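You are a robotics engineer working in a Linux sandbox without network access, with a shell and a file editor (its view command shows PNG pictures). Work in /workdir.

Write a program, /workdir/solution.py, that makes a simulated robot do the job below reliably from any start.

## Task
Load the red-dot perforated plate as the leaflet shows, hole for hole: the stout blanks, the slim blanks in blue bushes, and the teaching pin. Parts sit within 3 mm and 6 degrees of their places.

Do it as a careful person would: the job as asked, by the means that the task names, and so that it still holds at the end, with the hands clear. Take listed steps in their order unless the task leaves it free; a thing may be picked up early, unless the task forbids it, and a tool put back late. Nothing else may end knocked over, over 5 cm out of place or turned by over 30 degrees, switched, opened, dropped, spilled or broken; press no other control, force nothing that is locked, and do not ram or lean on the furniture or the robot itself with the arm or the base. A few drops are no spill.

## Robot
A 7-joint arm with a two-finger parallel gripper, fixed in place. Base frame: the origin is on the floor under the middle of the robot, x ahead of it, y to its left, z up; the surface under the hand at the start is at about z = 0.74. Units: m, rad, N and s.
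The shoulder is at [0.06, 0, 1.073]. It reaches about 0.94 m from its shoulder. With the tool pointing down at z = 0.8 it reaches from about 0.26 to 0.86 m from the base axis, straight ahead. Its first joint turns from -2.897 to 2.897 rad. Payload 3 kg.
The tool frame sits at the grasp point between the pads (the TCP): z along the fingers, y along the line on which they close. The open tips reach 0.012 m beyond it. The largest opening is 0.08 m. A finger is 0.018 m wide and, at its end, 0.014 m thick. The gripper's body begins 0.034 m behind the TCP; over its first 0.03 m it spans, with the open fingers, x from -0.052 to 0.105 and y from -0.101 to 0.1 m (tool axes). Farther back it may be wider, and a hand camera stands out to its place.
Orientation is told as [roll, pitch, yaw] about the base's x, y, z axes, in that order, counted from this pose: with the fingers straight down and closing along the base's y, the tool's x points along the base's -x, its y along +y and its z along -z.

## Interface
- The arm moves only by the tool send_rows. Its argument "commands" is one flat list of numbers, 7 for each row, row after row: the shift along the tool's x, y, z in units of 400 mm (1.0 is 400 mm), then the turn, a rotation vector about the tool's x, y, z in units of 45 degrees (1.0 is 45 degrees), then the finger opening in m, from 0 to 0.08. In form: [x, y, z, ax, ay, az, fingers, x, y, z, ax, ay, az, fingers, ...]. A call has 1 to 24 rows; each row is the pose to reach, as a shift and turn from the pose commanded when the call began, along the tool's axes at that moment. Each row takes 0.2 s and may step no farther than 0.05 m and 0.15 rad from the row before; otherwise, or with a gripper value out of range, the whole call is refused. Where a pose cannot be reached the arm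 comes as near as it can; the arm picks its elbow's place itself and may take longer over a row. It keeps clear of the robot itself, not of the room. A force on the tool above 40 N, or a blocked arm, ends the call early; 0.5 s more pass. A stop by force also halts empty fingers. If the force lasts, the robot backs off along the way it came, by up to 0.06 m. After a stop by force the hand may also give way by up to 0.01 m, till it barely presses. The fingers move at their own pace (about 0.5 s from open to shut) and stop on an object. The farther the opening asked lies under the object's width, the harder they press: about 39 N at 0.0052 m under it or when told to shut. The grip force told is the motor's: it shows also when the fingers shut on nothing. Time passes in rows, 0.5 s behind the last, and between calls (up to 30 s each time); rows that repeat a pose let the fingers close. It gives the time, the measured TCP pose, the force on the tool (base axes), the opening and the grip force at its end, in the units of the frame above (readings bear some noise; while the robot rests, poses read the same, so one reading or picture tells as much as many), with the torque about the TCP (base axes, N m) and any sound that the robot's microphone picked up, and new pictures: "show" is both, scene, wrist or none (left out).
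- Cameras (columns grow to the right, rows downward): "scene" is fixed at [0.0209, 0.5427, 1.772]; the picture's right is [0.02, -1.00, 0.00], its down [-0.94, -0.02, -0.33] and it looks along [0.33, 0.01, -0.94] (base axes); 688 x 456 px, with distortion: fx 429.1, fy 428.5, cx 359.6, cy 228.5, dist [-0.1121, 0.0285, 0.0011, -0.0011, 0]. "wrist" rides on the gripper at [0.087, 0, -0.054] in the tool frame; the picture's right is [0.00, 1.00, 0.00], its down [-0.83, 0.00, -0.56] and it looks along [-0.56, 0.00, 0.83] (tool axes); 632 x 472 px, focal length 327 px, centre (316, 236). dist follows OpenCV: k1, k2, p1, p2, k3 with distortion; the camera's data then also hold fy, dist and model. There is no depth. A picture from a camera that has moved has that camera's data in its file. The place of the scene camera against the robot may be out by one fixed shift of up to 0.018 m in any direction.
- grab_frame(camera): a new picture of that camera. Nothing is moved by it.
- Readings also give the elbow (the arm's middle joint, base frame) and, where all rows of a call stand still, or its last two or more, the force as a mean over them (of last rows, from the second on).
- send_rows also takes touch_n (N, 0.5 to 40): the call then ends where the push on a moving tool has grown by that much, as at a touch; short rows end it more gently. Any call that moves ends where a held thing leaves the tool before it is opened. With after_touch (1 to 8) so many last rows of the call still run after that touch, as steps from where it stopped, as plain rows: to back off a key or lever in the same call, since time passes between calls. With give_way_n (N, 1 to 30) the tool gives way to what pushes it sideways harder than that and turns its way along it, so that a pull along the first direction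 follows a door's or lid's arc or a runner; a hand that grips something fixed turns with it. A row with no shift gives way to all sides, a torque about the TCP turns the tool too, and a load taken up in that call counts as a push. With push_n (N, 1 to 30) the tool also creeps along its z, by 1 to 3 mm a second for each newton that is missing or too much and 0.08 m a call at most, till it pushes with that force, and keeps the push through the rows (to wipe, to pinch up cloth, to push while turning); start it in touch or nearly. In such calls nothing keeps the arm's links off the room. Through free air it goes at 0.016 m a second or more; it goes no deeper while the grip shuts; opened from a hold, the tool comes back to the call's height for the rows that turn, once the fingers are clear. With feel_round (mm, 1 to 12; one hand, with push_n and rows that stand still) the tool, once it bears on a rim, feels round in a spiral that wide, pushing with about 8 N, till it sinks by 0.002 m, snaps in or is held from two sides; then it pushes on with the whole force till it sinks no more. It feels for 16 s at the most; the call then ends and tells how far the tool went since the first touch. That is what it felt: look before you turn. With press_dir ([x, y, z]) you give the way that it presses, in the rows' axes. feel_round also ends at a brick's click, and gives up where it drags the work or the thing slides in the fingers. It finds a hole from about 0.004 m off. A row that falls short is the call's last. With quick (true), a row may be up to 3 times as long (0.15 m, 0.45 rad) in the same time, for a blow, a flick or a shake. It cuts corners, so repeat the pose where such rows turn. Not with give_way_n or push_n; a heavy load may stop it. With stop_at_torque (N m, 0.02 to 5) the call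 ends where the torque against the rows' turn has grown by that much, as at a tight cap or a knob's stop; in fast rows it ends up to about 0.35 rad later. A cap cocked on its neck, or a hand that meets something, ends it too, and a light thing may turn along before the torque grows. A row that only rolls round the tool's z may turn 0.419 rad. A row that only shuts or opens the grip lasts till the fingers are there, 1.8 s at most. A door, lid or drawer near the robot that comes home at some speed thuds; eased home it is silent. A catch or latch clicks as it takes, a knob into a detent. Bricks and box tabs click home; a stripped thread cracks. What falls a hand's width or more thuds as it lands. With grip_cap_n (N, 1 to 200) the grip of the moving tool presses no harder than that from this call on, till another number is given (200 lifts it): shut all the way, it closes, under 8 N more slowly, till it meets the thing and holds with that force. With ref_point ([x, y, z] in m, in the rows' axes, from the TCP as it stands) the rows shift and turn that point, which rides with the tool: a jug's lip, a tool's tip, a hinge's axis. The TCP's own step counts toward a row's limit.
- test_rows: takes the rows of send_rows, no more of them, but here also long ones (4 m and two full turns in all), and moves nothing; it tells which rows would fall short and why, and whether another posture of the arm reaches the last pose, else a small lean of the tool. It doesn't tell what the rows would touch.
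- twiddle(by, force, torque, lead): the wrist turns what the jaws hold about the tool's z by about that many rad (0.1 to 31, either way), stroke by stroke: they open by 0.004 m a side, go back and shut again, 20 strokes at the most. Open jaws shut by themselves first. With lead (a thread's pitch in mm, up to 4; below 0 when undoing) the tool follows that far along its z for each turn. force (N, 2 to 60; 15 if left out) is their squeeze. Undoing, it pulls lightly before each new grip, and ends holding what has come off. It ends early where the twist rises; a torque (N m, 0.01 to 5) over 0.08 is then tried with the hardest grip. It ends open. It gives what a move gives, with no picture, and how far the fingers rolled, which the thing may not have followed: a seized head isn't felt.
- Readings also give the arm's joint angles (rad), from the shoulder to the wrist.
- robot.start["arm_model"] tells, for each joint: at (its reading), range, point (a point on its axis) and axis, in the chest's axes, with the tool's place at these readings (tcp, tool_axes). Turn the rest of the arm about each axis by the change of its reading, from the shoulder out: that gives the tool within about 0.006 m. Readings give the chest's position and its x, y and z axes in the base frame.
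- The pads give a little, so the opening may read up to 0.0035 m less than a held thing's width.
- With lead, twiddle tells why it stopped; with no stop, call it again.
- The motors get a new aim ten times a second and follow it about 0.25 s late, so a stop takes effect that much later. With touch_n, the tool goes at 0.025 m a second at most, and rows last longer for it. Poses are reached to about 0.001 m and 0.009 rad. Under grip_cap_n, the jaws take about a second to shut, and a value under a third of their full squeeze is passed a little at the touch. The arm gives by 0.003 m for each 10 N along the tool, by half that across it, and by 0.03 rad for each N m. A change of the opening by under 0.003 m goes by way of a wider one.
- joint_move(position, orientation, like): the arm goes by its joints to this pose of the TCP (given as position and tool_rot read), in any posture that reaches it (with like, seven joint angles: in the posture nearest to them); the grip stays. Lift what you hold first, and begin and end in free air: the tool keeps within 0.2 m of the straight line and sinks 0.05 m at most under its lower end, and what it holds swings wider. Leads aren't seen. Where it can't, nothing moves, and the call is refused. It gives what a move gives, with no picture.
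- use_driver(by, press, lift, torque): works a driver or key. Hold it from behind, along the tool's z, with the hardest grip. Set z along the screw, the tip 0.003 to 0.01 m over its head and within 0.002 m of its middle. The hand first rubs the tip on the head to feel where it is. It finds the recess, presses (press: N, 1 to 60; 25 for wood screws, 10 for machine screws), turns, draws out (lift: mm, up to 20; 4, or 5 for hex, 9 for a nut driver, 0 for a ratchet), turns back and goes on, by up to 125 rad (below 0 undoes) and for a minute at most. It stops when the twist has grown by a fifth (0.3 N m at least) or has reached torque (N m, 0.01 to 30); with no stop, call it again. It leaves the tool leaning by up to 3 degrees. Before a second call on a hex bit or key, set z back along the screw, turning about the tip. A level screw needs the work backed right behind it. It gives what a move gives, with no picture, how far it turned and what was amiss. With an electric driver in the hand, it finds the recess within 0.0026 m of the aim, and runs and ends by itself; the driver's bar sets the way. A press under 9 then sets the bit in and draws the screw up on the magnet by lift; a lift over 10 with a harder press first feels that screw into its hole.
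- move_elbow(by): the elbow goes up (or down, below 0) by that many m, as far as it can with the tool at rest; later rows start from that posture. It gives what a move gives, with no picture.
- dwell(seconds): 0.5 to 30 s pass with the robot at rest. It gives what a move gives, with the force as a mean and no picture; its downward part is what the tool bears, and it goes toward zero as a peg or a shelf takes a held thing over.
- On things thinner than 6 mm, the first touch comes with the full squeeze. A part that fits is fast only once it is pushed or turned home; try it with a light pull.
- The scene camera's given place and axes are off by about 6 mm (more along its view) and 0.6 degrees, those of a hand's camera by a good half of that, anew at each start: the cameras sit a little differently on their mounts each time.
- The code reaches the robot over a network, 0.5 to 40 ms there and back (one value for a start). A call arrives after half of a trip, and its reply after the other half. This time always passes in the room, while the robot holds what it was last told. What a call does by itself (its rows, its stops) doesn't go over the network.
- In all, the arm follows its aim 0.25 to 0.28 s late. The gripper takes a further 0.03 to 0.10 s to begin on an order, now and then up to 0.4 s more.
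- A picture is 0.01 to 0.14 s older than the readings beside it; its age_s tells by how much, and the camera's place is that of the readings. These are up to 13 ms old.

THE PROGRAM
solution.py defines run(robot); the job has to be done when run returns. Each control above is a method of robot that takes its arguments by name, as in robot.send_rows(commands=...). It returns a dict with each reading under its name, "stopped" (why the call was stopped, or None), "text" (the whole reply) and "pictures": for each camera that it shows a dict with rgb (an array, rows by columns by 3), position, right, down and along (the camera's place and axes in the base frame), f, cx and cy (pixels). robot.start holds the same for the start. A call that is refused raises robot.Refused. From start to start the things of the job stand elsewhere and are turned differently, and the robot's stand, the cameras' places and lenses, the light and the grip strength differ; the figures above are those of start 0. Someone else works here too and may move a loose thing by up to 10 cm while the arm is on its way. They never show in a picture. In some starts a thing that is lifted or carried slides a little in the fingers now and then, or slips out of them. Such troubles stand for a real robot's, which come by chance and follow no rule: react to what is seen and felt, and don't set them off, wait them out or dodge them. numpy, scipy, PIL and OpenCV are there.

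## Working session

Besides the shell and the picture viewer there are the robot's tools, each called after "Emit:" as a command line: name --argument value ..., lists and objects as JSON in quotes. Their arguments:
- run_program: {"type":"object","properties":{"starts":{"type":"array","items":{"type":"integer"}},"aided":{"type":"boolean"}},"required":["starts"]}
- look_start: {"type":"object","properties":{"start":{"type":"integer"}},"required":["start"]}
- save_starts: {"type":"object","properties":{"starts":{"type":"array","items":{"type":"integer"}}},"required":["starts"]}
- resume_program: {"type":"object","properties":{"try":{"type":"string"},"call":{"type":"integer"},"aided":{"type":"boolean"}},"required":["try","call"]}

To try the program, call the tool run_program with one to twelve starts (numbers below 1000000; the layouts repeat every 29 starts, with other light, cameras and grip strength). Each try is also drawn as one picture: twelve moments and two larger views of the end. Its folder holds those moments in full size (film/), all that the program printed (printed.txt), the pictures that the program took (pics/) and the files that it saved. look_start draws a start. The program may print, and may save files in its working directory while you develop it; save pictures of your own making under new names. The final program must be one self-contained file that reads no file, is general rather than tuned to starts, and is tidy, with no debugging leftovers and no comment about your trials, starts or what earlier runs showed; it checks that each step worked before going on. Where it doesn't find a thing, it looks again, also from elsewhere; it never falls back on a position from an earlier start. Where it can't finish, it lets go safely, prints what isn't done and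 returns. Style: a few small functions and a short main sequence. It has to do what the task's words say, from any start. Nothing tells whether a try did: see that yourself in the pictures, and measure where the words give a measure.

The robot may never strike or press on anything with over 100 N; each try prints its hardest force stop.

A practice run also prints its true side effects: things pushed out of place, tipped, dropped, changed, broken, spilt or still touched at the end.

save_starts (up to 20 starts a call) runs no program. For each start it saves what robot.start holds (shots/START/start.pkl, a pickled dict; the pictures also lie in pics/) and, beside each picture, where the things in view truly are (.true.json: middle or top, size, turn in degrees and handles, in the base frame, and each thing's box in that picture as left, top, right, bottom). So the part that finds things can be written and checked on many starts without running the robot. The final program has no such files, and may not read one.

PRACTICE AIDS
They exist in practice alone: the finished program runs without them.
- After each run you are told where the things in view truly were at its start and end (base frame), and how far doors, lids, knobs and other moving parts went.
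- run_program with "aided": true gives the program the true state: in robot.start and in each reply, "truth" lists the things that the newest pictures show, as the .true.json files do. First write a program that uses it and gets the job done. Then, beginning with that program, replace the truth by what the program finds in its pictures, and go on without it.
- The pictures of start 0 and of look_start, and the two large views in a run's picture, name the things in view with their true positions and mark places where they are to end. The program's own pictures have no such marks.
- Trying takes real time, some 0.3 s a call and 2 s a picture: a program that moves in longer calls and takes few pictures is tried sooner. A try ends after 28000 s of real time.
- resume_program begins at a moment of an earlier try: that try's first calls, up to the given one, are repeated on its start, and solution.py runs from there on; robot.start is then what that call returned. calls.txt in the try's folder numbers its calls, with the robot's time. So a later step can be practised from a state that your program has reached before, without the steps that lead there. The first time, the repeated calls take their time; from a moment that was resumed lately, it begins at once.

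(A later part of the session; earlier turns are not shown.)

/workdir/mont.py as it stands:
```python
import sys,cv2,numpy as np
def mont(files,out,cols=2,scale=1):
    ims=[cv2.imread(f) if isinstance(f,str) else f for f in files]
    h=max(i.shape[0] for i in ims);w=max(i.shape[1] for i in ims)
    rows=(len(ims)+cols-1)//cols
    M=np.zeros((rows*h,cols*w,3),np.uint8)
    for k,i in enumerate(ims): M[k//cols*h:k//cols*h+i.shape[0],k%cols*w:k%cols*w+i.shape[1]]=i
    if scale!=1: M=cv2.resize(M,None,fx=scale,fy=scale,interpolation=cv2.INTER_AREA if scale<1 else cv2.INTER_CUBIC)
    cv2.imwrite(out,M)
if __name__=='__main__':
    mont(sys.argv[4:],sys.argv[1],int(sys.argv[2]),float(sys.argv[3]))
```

View /workdir/tmp/a.png

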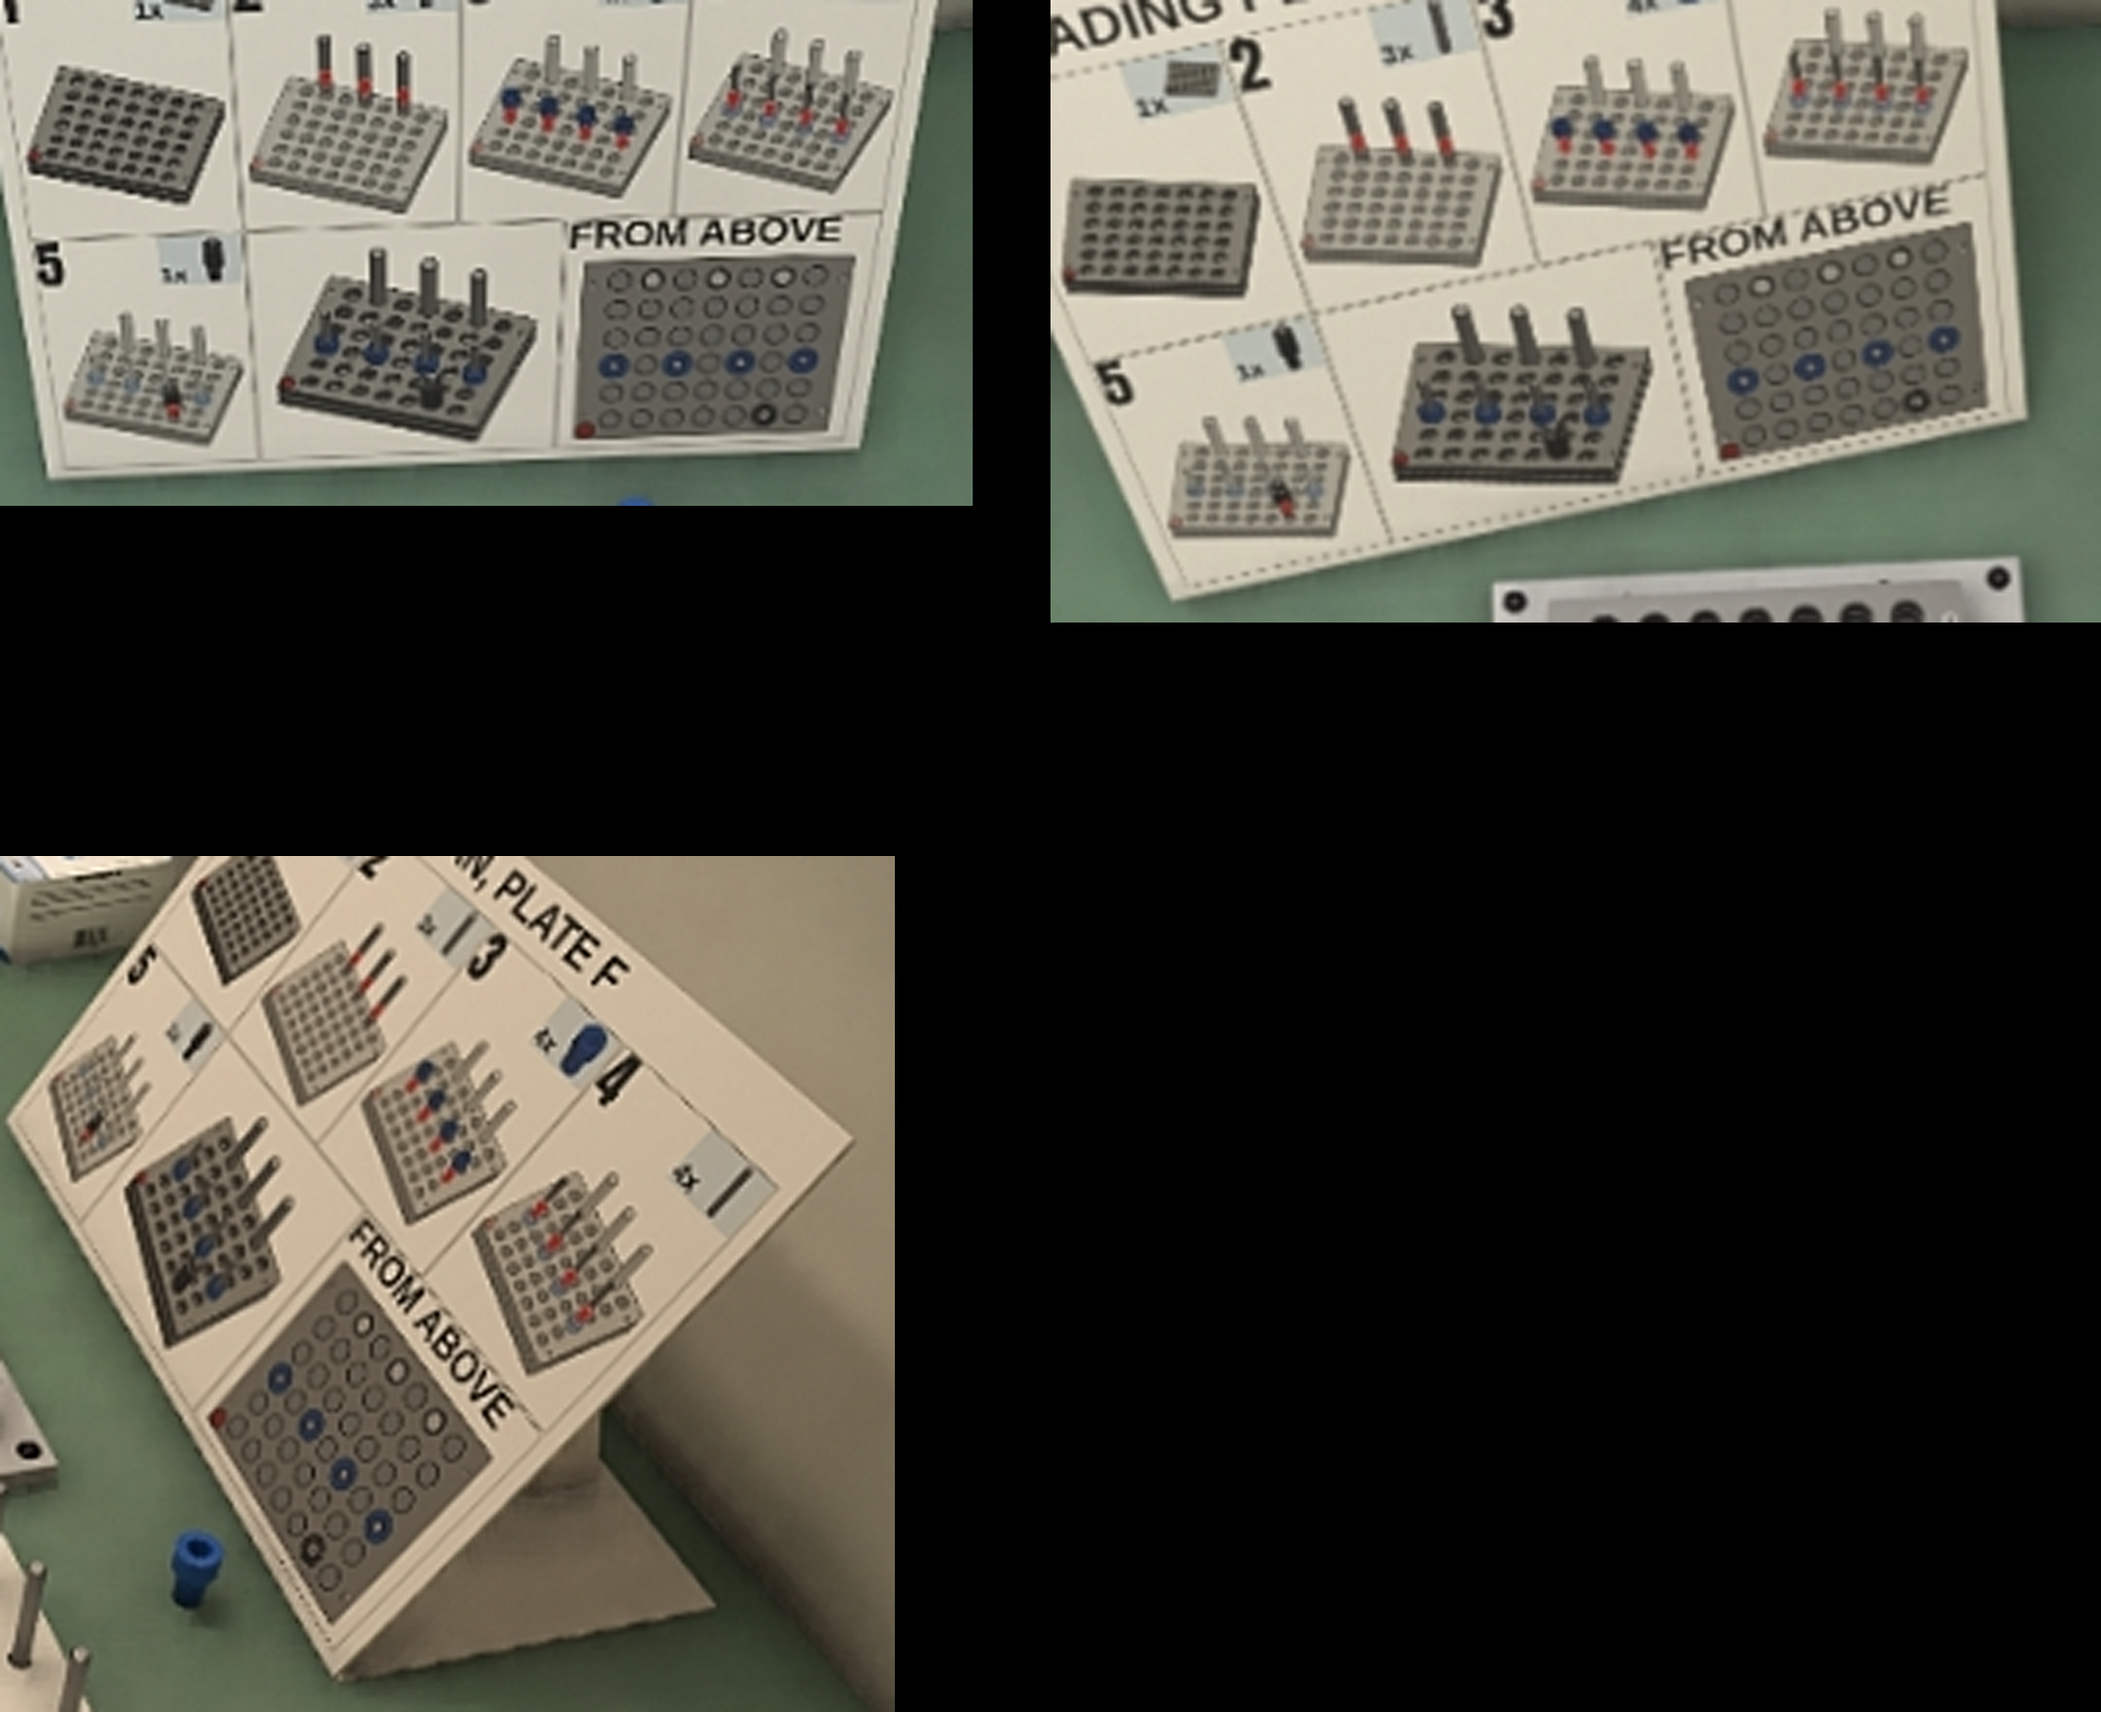

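```bash
cd /workdir; cat > solution.py <<'E'
import numpy as np, pickle, os, sys, time
from scipy.spatial.transform import Rotation as Rot
R0=np.diag([-1.,1,-1])
def Rof(rpy): return Rot.from_euler('xyz',rpy).as_matrix()@R0
class A:
    def __init__(s,robot): s.r=robot; s.last=robot.start; s.log=[]
    @property
    def p(s): return np.array(s.last['position'])
    @property
    def R(s): return Rof(s.last['tool_rot'])
    def go(s,p,rpy,g=0.08,step=0.04,show=None,**k):
        p=np.array(p,float);R=Rof(rpy)
        while True:
            d=s.R.T@(p-s.p); w=Rot.from_matrix(s.R.T@R).as_rotvec()
            n=int(max(1,np.ceil(np.linalg.norm(d)/step),np.ceil(np.linalg.norm(w)/0.13)))
            rows=[[*(d*i/n/0.4),*(w*i/n/(np.pi/4)),g] for i in range(1,min(n,23)+1)]
            rows.append(rows[-1])
            s.last=s.r.send_rows(commands=[float(x) for r in rows for x in r],**k)
            if n<=23 or s.last['stopped']: break
        print('go',p,rpy,'->',s.last['position'],s.last['tool_rot'],s.last['stopped'],s.last['joint angles'],s.last['time'])
    def pic(s,cam='wrist'):
        r=s.r.grab_frame(camera=cam); s.log.append((s.last,r)); return r
def run(robot):
    print(os.getcwd(),os.listdir('.'),os.path.exists('/workdir/mont.py'),sys.version)
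    print([a for a in dir(robot) if a[0]!='_'])
    a=A(robot)
    a.go([0.55,-0.015,1.05],[0,0,0]); r=a.pic(); print(r['text']); print({k:v for k,v in r.items() if k not in('pictures','text')})
    print(a.last['text'])
    a.go([0.6,-0.015,1.0],[0,0.3,0]); a.pic()
    a.go([0.6,-0.015,0.9],[0,0,0]); a.pic()
    a.go([0.64,-0.015,0.83],[0,0,0]); a.pic(); a.pic('scene')
    a.go([0.62,-0.015,0.87],[0,0.5,0]); a.pic()
    a.go([0.62,-0.015,0.95],[0,0,0])
    a.go([0.65,-0.06,0.95],[0,-0.4,0]); a.pic()
    a.go([0.65,-0.26,0.95],[0,0,0]); a.pic()
    a.go([0.654,-0.261,0.81],[0,0,0]); a.pic()
    a.go([0.654,-0.261,0.90],[0,0,0])
    a.go([0.54,-0.32,0.88],[0,0,0]); a.pic()
    a.go([0.54,-0.32,0.95],[0,0,0])
    a.go([0.57,0.22,0.95],[0,0,0]); a.pic()
    a.go([0.57,0.22,0.89],[0,0,0]); a.pic()
    a.go([0.74,0.13,0.89],[0,0,0]); a.pic()
    pickle.dump(a.log,open('log.pkl','wb'))
E
cat shots/4/pics/000_scene.true.json
```

```text
{"time_s": 0.0, "things": [{"name": "stout carbide blank", "centre": [0.622, 0.242, 0.796], "size": [0.014, 0.014, 0.1], "yaw": 120.0, "tilt": 0, "foot_top_z": [0.746, 0.846], "box": [192, 229, 212, 245]}, {"name": "stout carbide blank", "centre": [0.644, 0.204, 0.796], "size": [0.014, 0.014, 0.1], "yaw": 120.0, "tilt": 0, "foot_top_z": [0.746, 0.846], "box": [212, 213, 231, 230]}, {"name": "stout carbide blank", "centre": [0.665, 0.165, 0.796], "size": [0.014, 0.014, 0.1], "yaw": 120.0, "tilt": 0, "foot_top_z": [0.746, 0.846], "box": [233, 198, 250, 216]}, {"name": "teaching pin", "centre": [0.791, 0.118, 0.781], "size": [0.021, 0.021, 0.082], "yaw": 115.0, "tilt": 0, "foot_top_z": [0.74, 0.822], "box": [254, 133, 270, 155]}, {"name": "reducing bush", "centre": [0.654, -0.261, 0.756], "size": [0.021, 0.021, 0.033], "yaw": -149.0, "tilt": 0, "foot_top_z":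 [0.74, 0.773], "box": [463, 179, 476, 193]}, {"name": "slim carbide blank", "centre": [0.571, -0.261, 0.786], "size": [0.008, 0.008, 0.08], "yaw": 79.0, "tilt": 0, "foot_top_z": [0.746, 0.826], "box": [476, 219, 487, 230]}, {"name": "reducing bush", "centre": [0.768, -0.211, 0.756], "size": [0.021, 0.021, 0.033], "yaw": 145.0, "tilt": 0, "foot_top_z": [0.74, 0.773], "box": [427, 128, 439, 142]}, {"name": "slim carbide blank", "centre": [0.562, -0.304, 0.786], "size": [0.008, 0.008, 0.08], "yaw": 79.0, "tilt": 0, "foot_top_z": [0.746, 0.826], "box": [499, 220, 512, 231]}, {"name": "reducing bush", "centre": [0.725, -0.252, 0.756], "size": [0.021, 0.021, 0.033], "yaw": -92.0, "tilt": 0, "foot_top_z": [0.74, 0.773], "box": [452, 145, 464, 159]}, {"name": "slim carbide blank", "centre": [0.554, -0.347, 0.786], "size": [0.008, 0.008, 0.08], "yaw": 79.0, "tilt": 0, "foot_top_z": [0.746, 0.826], "box": [522, 221, 536, 232]}, {"name": "reducing bush", "centre": [0.736, -0.305, 0.756], "size": [0.021, 0.021, 0.033], "yaw": -37.0, "tilt": 0, "foot_top_z": [0.74, 0.773], "box": [477, 136, 489, 150]}, {"name": "slim carbide blank", "centre": [0.545, -0.391, 0.786], "size": [0.008, 0.008, 0.08], "yaw": 79.0, "tilt": 0, "foot_top_z": [0.746, 0.826], "box": [546, 222, 560, 233]}, {"name": "wide blank holder", "centre": [0.532, -0.321, 0.755], "size": [0.18, 0.09, 0.03], "yaw": -101.0, "tilt": 0, "foot_top_z": [0.74, 0.77], "box": [462, 218, 561, 271]}]}
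```

Emit:
run_program --starts '[4]' --aided true

```text
start 4: the program ran to its end; ended at 26 s after 28 calls; force stops 0; side effects: none; picture: runs/004_start4/film.png
truly, at the start (base frame, m): stout carbide blank middle [0.622, 0.242, 0.796], turned 120.0 degrees; stout carbide blank middle [0.644, 0.204, 0.796], turned 120.0 degrees; stout carbide blank middle [0.665, 0.165, 0.796], turned 120.0 degrees; teaching pin middle [0.791, 0.118, 0.781], turned 115.0 degrees; reducing bush middle [0.654, -0.261, 0.756], turned -149.0 degrees; slim carbide blank middle [0.571, -0.261, 0.786], turned 79.0 degrees; reducing bush middle [0.768, -0.211, 0.756], turned 145.0 degrees; slim carbide blank middle [0.562, -0.304, 0.786], turned 79.0 degrees; reducing bush middle [0.725, -0.252, 0.756], turned -92.0 degrees; slim carbide blank middle [0.554, -0.347, 0.786], turned 79.0 degrees; reducing bush middle [0.736, -0.305, 0.756], turned -37.0 degrees; slim carbide blank middle [0.545, -0.391, 0.786], turned 79.0 degrees; wide blank holder middle [0.532, -0.321, 0.755], turned -101.0 degrees
truly, at the end (base frame, m): stout carbide blank middle [0.665, 0.165, 0.796], turned 120.0 degrees; teaching pin middle [0.791, 0.118, 0.781], turned 115.0 degrees; reducing bush middle [0.654, -0.261, 0.756], turned -149.0 degrees; slim carbide blank middle [0.571, -0.261, 0.786], turned 79.0 degrees; reducing bush middle [0.768, -0.211, 0.756], turned 145.0 degrees; slim carbide blank middle [0.562, -0.304, 0.786], turned 79.0 degrees; reducing bush middle [0.725, -0.252, 0.756], turned -92.0 degrees; slim carbide blank middle [0.554, -0.347, 0.786], turned 79.0 degrees; reducing bush middle [0.736, -0.305, 0.756], turned -37.0 degrees; slim carbide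 blank middle [0.545, -0.391, 0.786], turned 79.0 degrees; narrow blank holder middle [0.633, 0.223, 0.755], turned -60.0 degrees; red-dot perforated plate middle [0.655, -0.065, 0.767], turned -90.0 degrees; leaflet middle [0.917, -0.14, 0.873], turned -96.0 degrees; box of nitrile gloves middle [0.955, 0.375, 0.773], turned -86.0 degrees
aw': -96.0, 'tilt': 0, 'foot_top_z': [0.74, 1.005]}]}
time: 2.7
position: [0.5491, -0.0161, 1.0489]
tool_rot: [0.0, 0.0, 0.0]
force: [-0.2, -0.6, -0.1]
moment: [0.02, 0.01, 0.01]
opening: 0.08
gripper_force: 0.0
joint angles: [0.387, -0.161, -0.408, 2.299, -0.077, 0.991, 0.024]
elbow: [0.0975, -0.0191, 1.3982]
joints allow a turn about the tool's z of: [2.094, -4.363]
chest position: [-0.0003, -0.0001, 1.0732]
chest axes: [[1.0, 0.0001, 0.0], [-0.0001, 1.0, 0.0], [0.0, 0.0, 1.0]]
go [ 0.6   -0.015  1.   ] [0, 0.3, 0] -> [0.601, -0.015, 1.0] [-0.002, 0.3, 0.0] None [0.365, 0.244, -0.417, 1.918, 0.082, 1.302, -0.091] 4.1
go [ 0.6   -0.015  0.9  ] [0, 0, 0] -> [0.5989, -0.014, 0.9] [0.005, 0.002, 0.002] None [0.414, 0.255, -0.438, 2.255, 0.183, 0.665, -0.157] 5.5
go [ 0.64  -0.015  0.83 ] [0, 0, 0] -> [0.6413, -0.0149, 0.829] [-0.004, 0.0, 0.002] None [0.335, 0.508, -0.353, 2.091, 0.302, 0.59, -0.23] 6.8
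go [ 0.62  -0.015  0.87 ] [0, 0.5, 0] -> [0.62, -0.0135, 0.8721] [-0.004, 0.494, -0.007] None [0.302, 0.611, -0.374, 1.73, 0.187, 1.342, -0.145] 8.4
go [ 0.62  -0.015  0.95 ] [0, 0, 0] -> [0.6195, -0.0171, 0.9498] [0.005, 0.005, 0.003] None [0.38, 0.209, -0.421, 2.154, 0.124, 0.806, -0.122] 9.9
go [ 0.65 -0.06  0.95] [0, -0.4, 0] -> [0.6505, -0.0591, 0.9515] [0.003, -0.402, 0.0] None [0.271, 0.197, -0.344, 2.314, 0.365, 0.257, -0.389] 11.4
go [ 0.65 -0.26  0.95] [0, 0, 0] -> [0.6486, -0.2607, 0.9498] [0.0, 0.004, -0.001] None [0.033, 0.468, -0.501, 1.812, 0.271, 0.934, -0.585] 13.4
go [ 0.654 -0.261  0.81 ] [0, 0, 0] -> [0.6545, -0.2625, 0.8091] [-0.002, -0.002, -0.002] None [-0.058, 0.719, -0.384, 1.799, 0.391, 0.698, -0.656] 14.9
go [ 0.654 -0.261  0.9  ] [0, 0, 0] -> [0.6546, -0.2597, 0.8986] [-0.002, -0.002, 0.0] None [0.01, 0.557, -0.468, 1.817, 0.323, 0.841, -0.613] 16.3
go [ 0.54 -0.32  0.88] [0, 0, 0] -> [0.5387, -0.3198, 0.8809] [0.0, 0.002, 0.0] None [-0.082, 0.407, -0.511, 2.117, 0.309, 0.689, -0.799] 17.8
go [ 0.54 -0.32  0.95] [0, 0, 0] -> [0.5409, -0.3207, 0.9507] [0.0, 0.0, -0.002] None [-0.044, 0.278, -0.562, 2.087, 0.199, 0.827, -0.724] 19.1
go [0.57 0.22 0.95] [0, 0, 0] -> [0.5685, 0.2202, 0.9506] [-0.002, 0.0, 0.0] None [0.599, 0.176, -0.194, 2.18, 0.047, 0.789, 0.377] 22.6
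go [0.57 0.22 0.89] [0, 0, 0] -> [0.5702, 0.2185, 0.891] [0.0, 0.0, -0.002] None [0.581, 0.29, -0.176, 2.203, 0.082, 0.654, 0.349] 23.8
go [0.74 0.13 0.89] [0, 0, 0] -> [0.7396, 0.132, 0.8901] [0.0, 0.002, 0.0] None [0.347, 0.651, -0.185, 1.613, 0.143, 0.892, 0.11] 25.5
```

```bash
cd /workdir; ls -R runs/004_start4 | head -80; head -c 3000 runs/004_start4/printed.txt; cat runs/004_start4/calls.txt | head; python3 mont.py tmp/a.png 3 1 $(ls runs/004_start4/pics/*wrist.png | tail -n +2)
```

```text
runs/004_start4:
calls.txt
film
film.png
log.pkl
pics
printed.txt
solution.py

runs/004_start4/film:
00_0s.png
01_5s.png
02_5s.png
03_7s.png
04_7s.png
05_13s.png
06_13s.png
07_19s.png
08_19s.png
09_26s.png
10_26s.png
11_26s.png

runs/004_start4/pics:
000_scene.json
000_scene.png
000_wrist.json
000_wrist.png
002_wrist.json
002_wrist.png
004_wrist.json
004_wrist.png
007_wrist.json
007_wrist.png
009_wrist.json
009_wrist.png
010_scene.json
010_scene.png
012_wrist.json
012_wrist.png
015_wrist.json
015_wrist.png
018_wrist.json
018_wrist.png
020_wrist.json
020_wrist.png
023_wrist.json
023_wrist.png
027_wrist.json
027_wrist.png
029_wrist.json
029_wrist.png
032_wrist.json
032_wrist.png
/workdir/runs/004_start4 ['.link', 'solution.py', 'printed.txt', 'pics'] True 3.13.15 (main, Aug  5 2026, 12:25:43) [GCC 15.3.0]
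['Refused', 'start']
go [ 0.55  -0.015  1.05 ] [0, 0, 0] -> [0.5491, -0.0161, 1.0489] [0.0, 0.0, 0.0] None [0.387, -0.161, -0.408, 2.299, -0.077, 0.991, 0.024] 2.7
taken
{'stopped': None, 'taken': '', 'truth': [{'name': 'stout carbide blank', 'centre': [0.622, 0.242, 0.796], 'size': [0.014, 0.014, 0.1], 'yaw': 120.0, 'tilt': 0, 'foot_top_z': [0.746, 0.846]}, {'name': 'stout carbide blank', 'centre': [0.644, 0.204, 0.796], 'size': [0.014, 0.014, 0.1], 'yaw': 120.0, 'tilt': 0, 'foot_top_z': [0.746, 0.846]}, {'name': 'stout carbide blank', 'centre': [0.665, 0.165, 0.796], 'size': [0.014, 0.014, 0.1], 'yaw': 120.0, 'tilt': 0, 'foot_top_z': [0.746, 0.846]}, {'name': 'teaching pin', 'centre': [0.791, 0.118, 0.781], 'size': [0.021, 0.021, 0.082], 'yaw': 115.0, 'tilt': 0, 'foot_top_z': [0.74, 0.822]}, {'name': 'reducing bush', 'centre': [0.654, -0.261, 0.756], 'size': [0.021, 0.021, 0.033], 'yaw': -149.0, 'tilt': 0, 'foot_top_z': [0.74, 0.773]}, {'name': 'slim carbide blank', 'centre': [0.571, -0.261, 0.786], 'size': [0.008, 0.008, 0.08], 'yaw': 79.0, 'tilt': 0, 'foot_top_z': [0.746, 0.826]}, {'name': 'reducing bush', 'centre': [0.768, -0.211, 0.756], 'size': [0.021, 0.021, 0.033], 'yaw': 145.0, 'tilt': 0, 'foot_top_z': [0.74, 0.773]}, {'name': 'slim carbide blank', 'centre': [0.562, -0.304, 0.786], 'size': [0.008, 0.008, 0.08], 'yaw': 79.0, 'tilt': 0, 'foot_top_z': [0.746, 0.826]}, {'name': 'reducing bush', 'centre': [0.725, -0.252, 0.756], 'size': [0.021, 0.021, 0.033], 'yaw': -92.0, 'tilt': 0, 'foot_top_z': [0.74, 0.773]}, {'name': 'slim carbide blank', 'centre': [0.554, -0.347, 0.786], 'size': [0.008, 0.008, 0.08], 'yaw': 79.0, 'tilt': 0, 'foot_top_z': [0.746, 0.826]}, {'name': 'reducing bush', 'centre': [0.736, -0.305, 0.756], 'size': [0.021, 0.021, 0.033], 'yaw': -37.0, 'tilt':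 0, 'foot_top_z': [0.74, 0.773]}, {'name': 'slim carbide blank', 'centre': [0.545, -0.391, 0.786], 'size': [0.008, 0.008, 0.08], 'yaw': 79.0, 'tilt': 0, 'foot_top_z': [0.746, 0.826]}, {'name': 'red-dot perforated plate', 'centre': [0.655, -0.065, 0.767], 'size': [0.19, 0.15, 0.03], 'yaw': -90.0, 'tilt': 0, 'foot_top_z': [0.752, 0.782]}, {'name': 'narrow blank holder', 'centre': [0.633, 0.223, 0.755], 'size': [0.18, 0.07, 0.03], 'yaw': -60.0, 'tilt': 0, 'foot_top_z': [0.74, 0.77]}, {'name': 'wide blank holder', 'centre': [0.532, -0.321, 0.755], 'size': [0.18, 0.09, 0.03], 'yaw': -101.0, 'tilt': 0, 'foot_top_z': [0.74, 0.77]}, {'name': 'leaflet', 'centre': [0.917, -0.14, 0.873], 'size': [0.42, 0.193, 0.265], 'yaw': -96.0, 'tilt': 0, 'foot_top_z': [0.74, 1.005]}]}
time: 2.7
position: [0.5491, -0.0161, 1.0489]
tool_rot: [0.0, 0.0, 0.0]
force: [-0.2, -0.6, -0.1]
moment: [0.02, 0.01, 0.01]
opening: 0.08
gripper_force: 0.0
joint angles: [0.387, -0.161, -0.408, 2.299, -0.077, 0.991, 0.024]
elbow: [0.0975, -0.0191, 1.3982]
joints allow a turn about the tool'1 2.7 s send_rows
2 2.7 s grab_frame
3 4.1 s send_rows
4 4.1 s grab_frame
5 5.5 s send_rows
6 5.5 s grab_frame
7 6.8 s send_rows
8 6.8 s grab_frame
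9 6.8 s grab_frame
10 8.4 s send_rows
```

View /workdir/tmp/a.png

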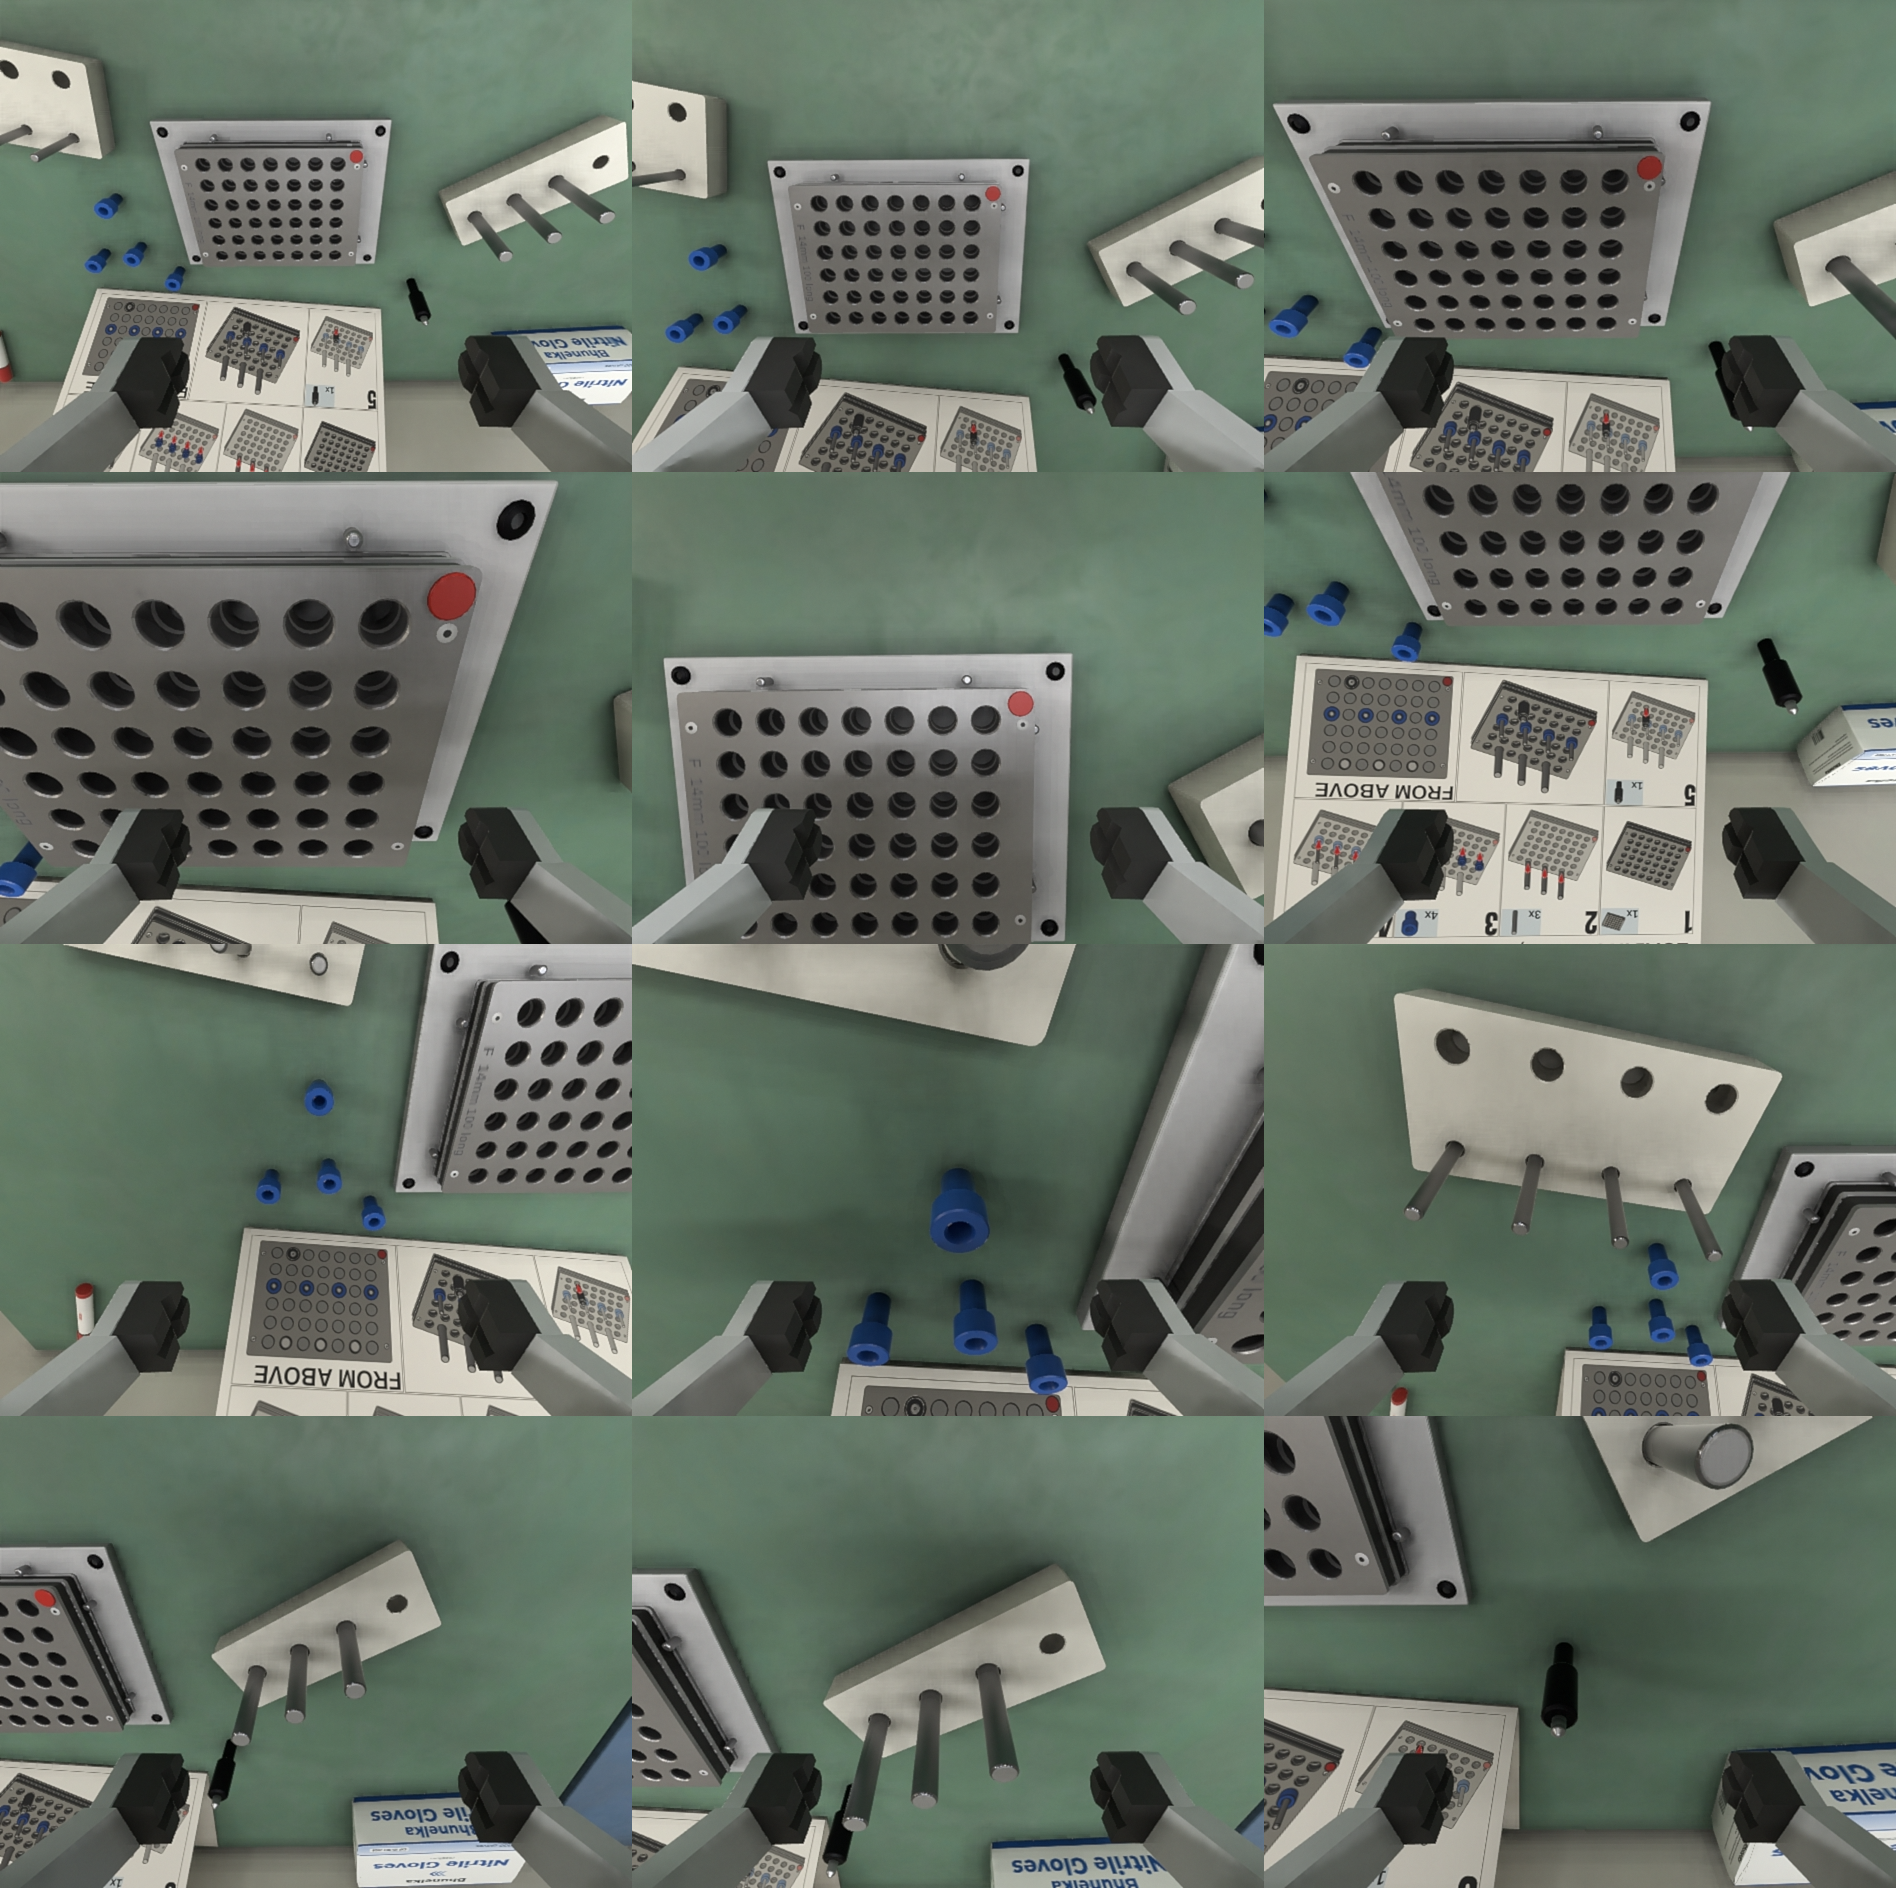

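View /workdir/runs/004_start4/film.png

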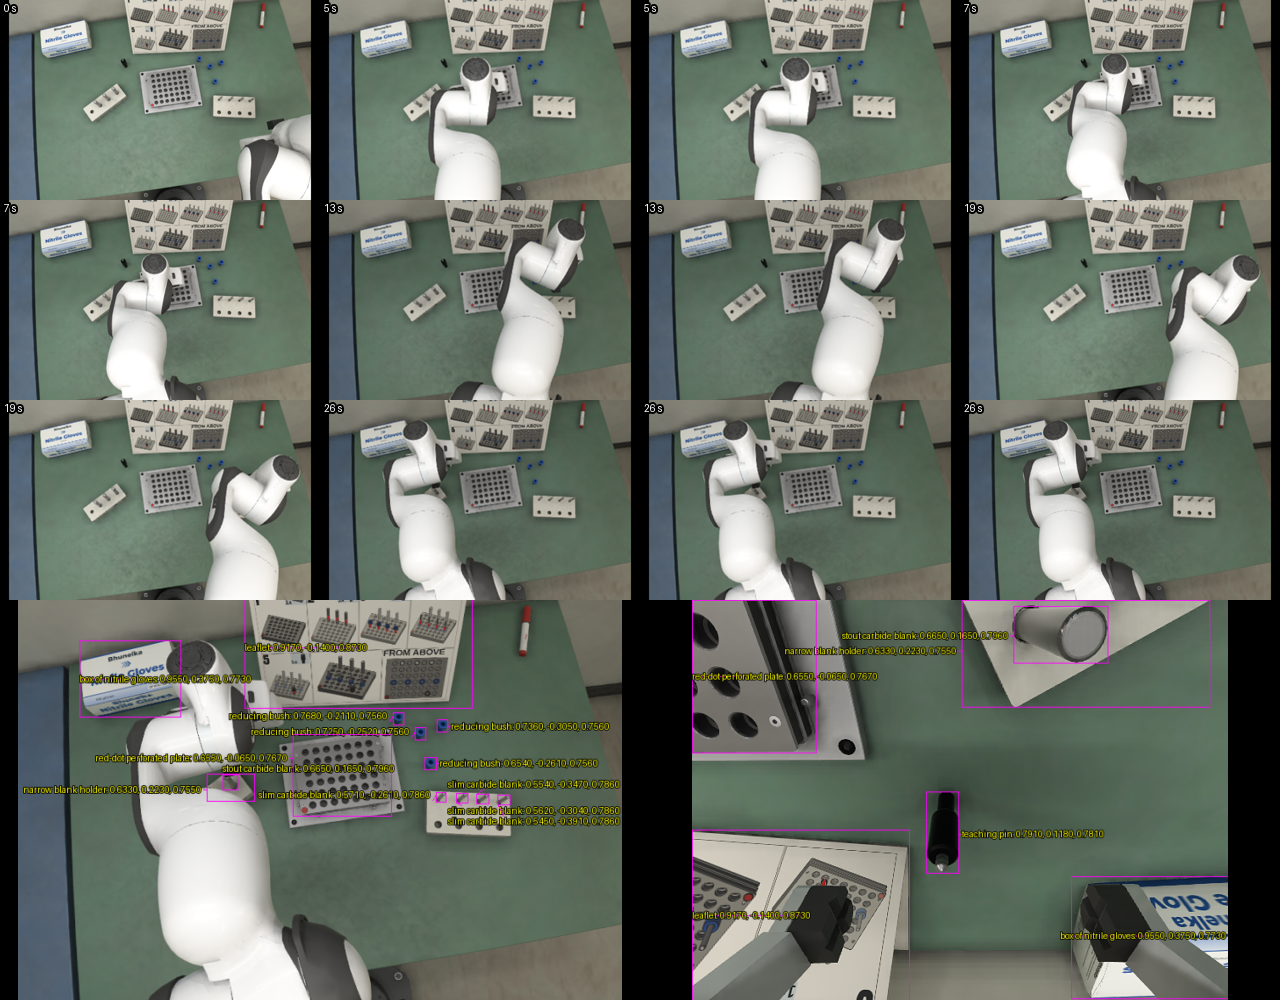

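```bash
cd /workdir; python3 - <<'E'
import cv2
from mont import mont
P='runs/004_start4/pics/'
def c(f,x,y,w,h,s): return cv2.resize(cv2.imread(P+f)[y:y+h,x:x+w],None,fx=s,fy=s,interpolation=cv2.INTER_CUBIC)
mont([c('020_wrist.png',200,210,240,240,4),c('009_wrist.png',260,20,240,240,4),c('032_wrist.png',240,210,120,120,8),c('015_wrist.png',20,170,320,300,3)],'tmp/a.png',2)
E
```

```text
(no output)
```

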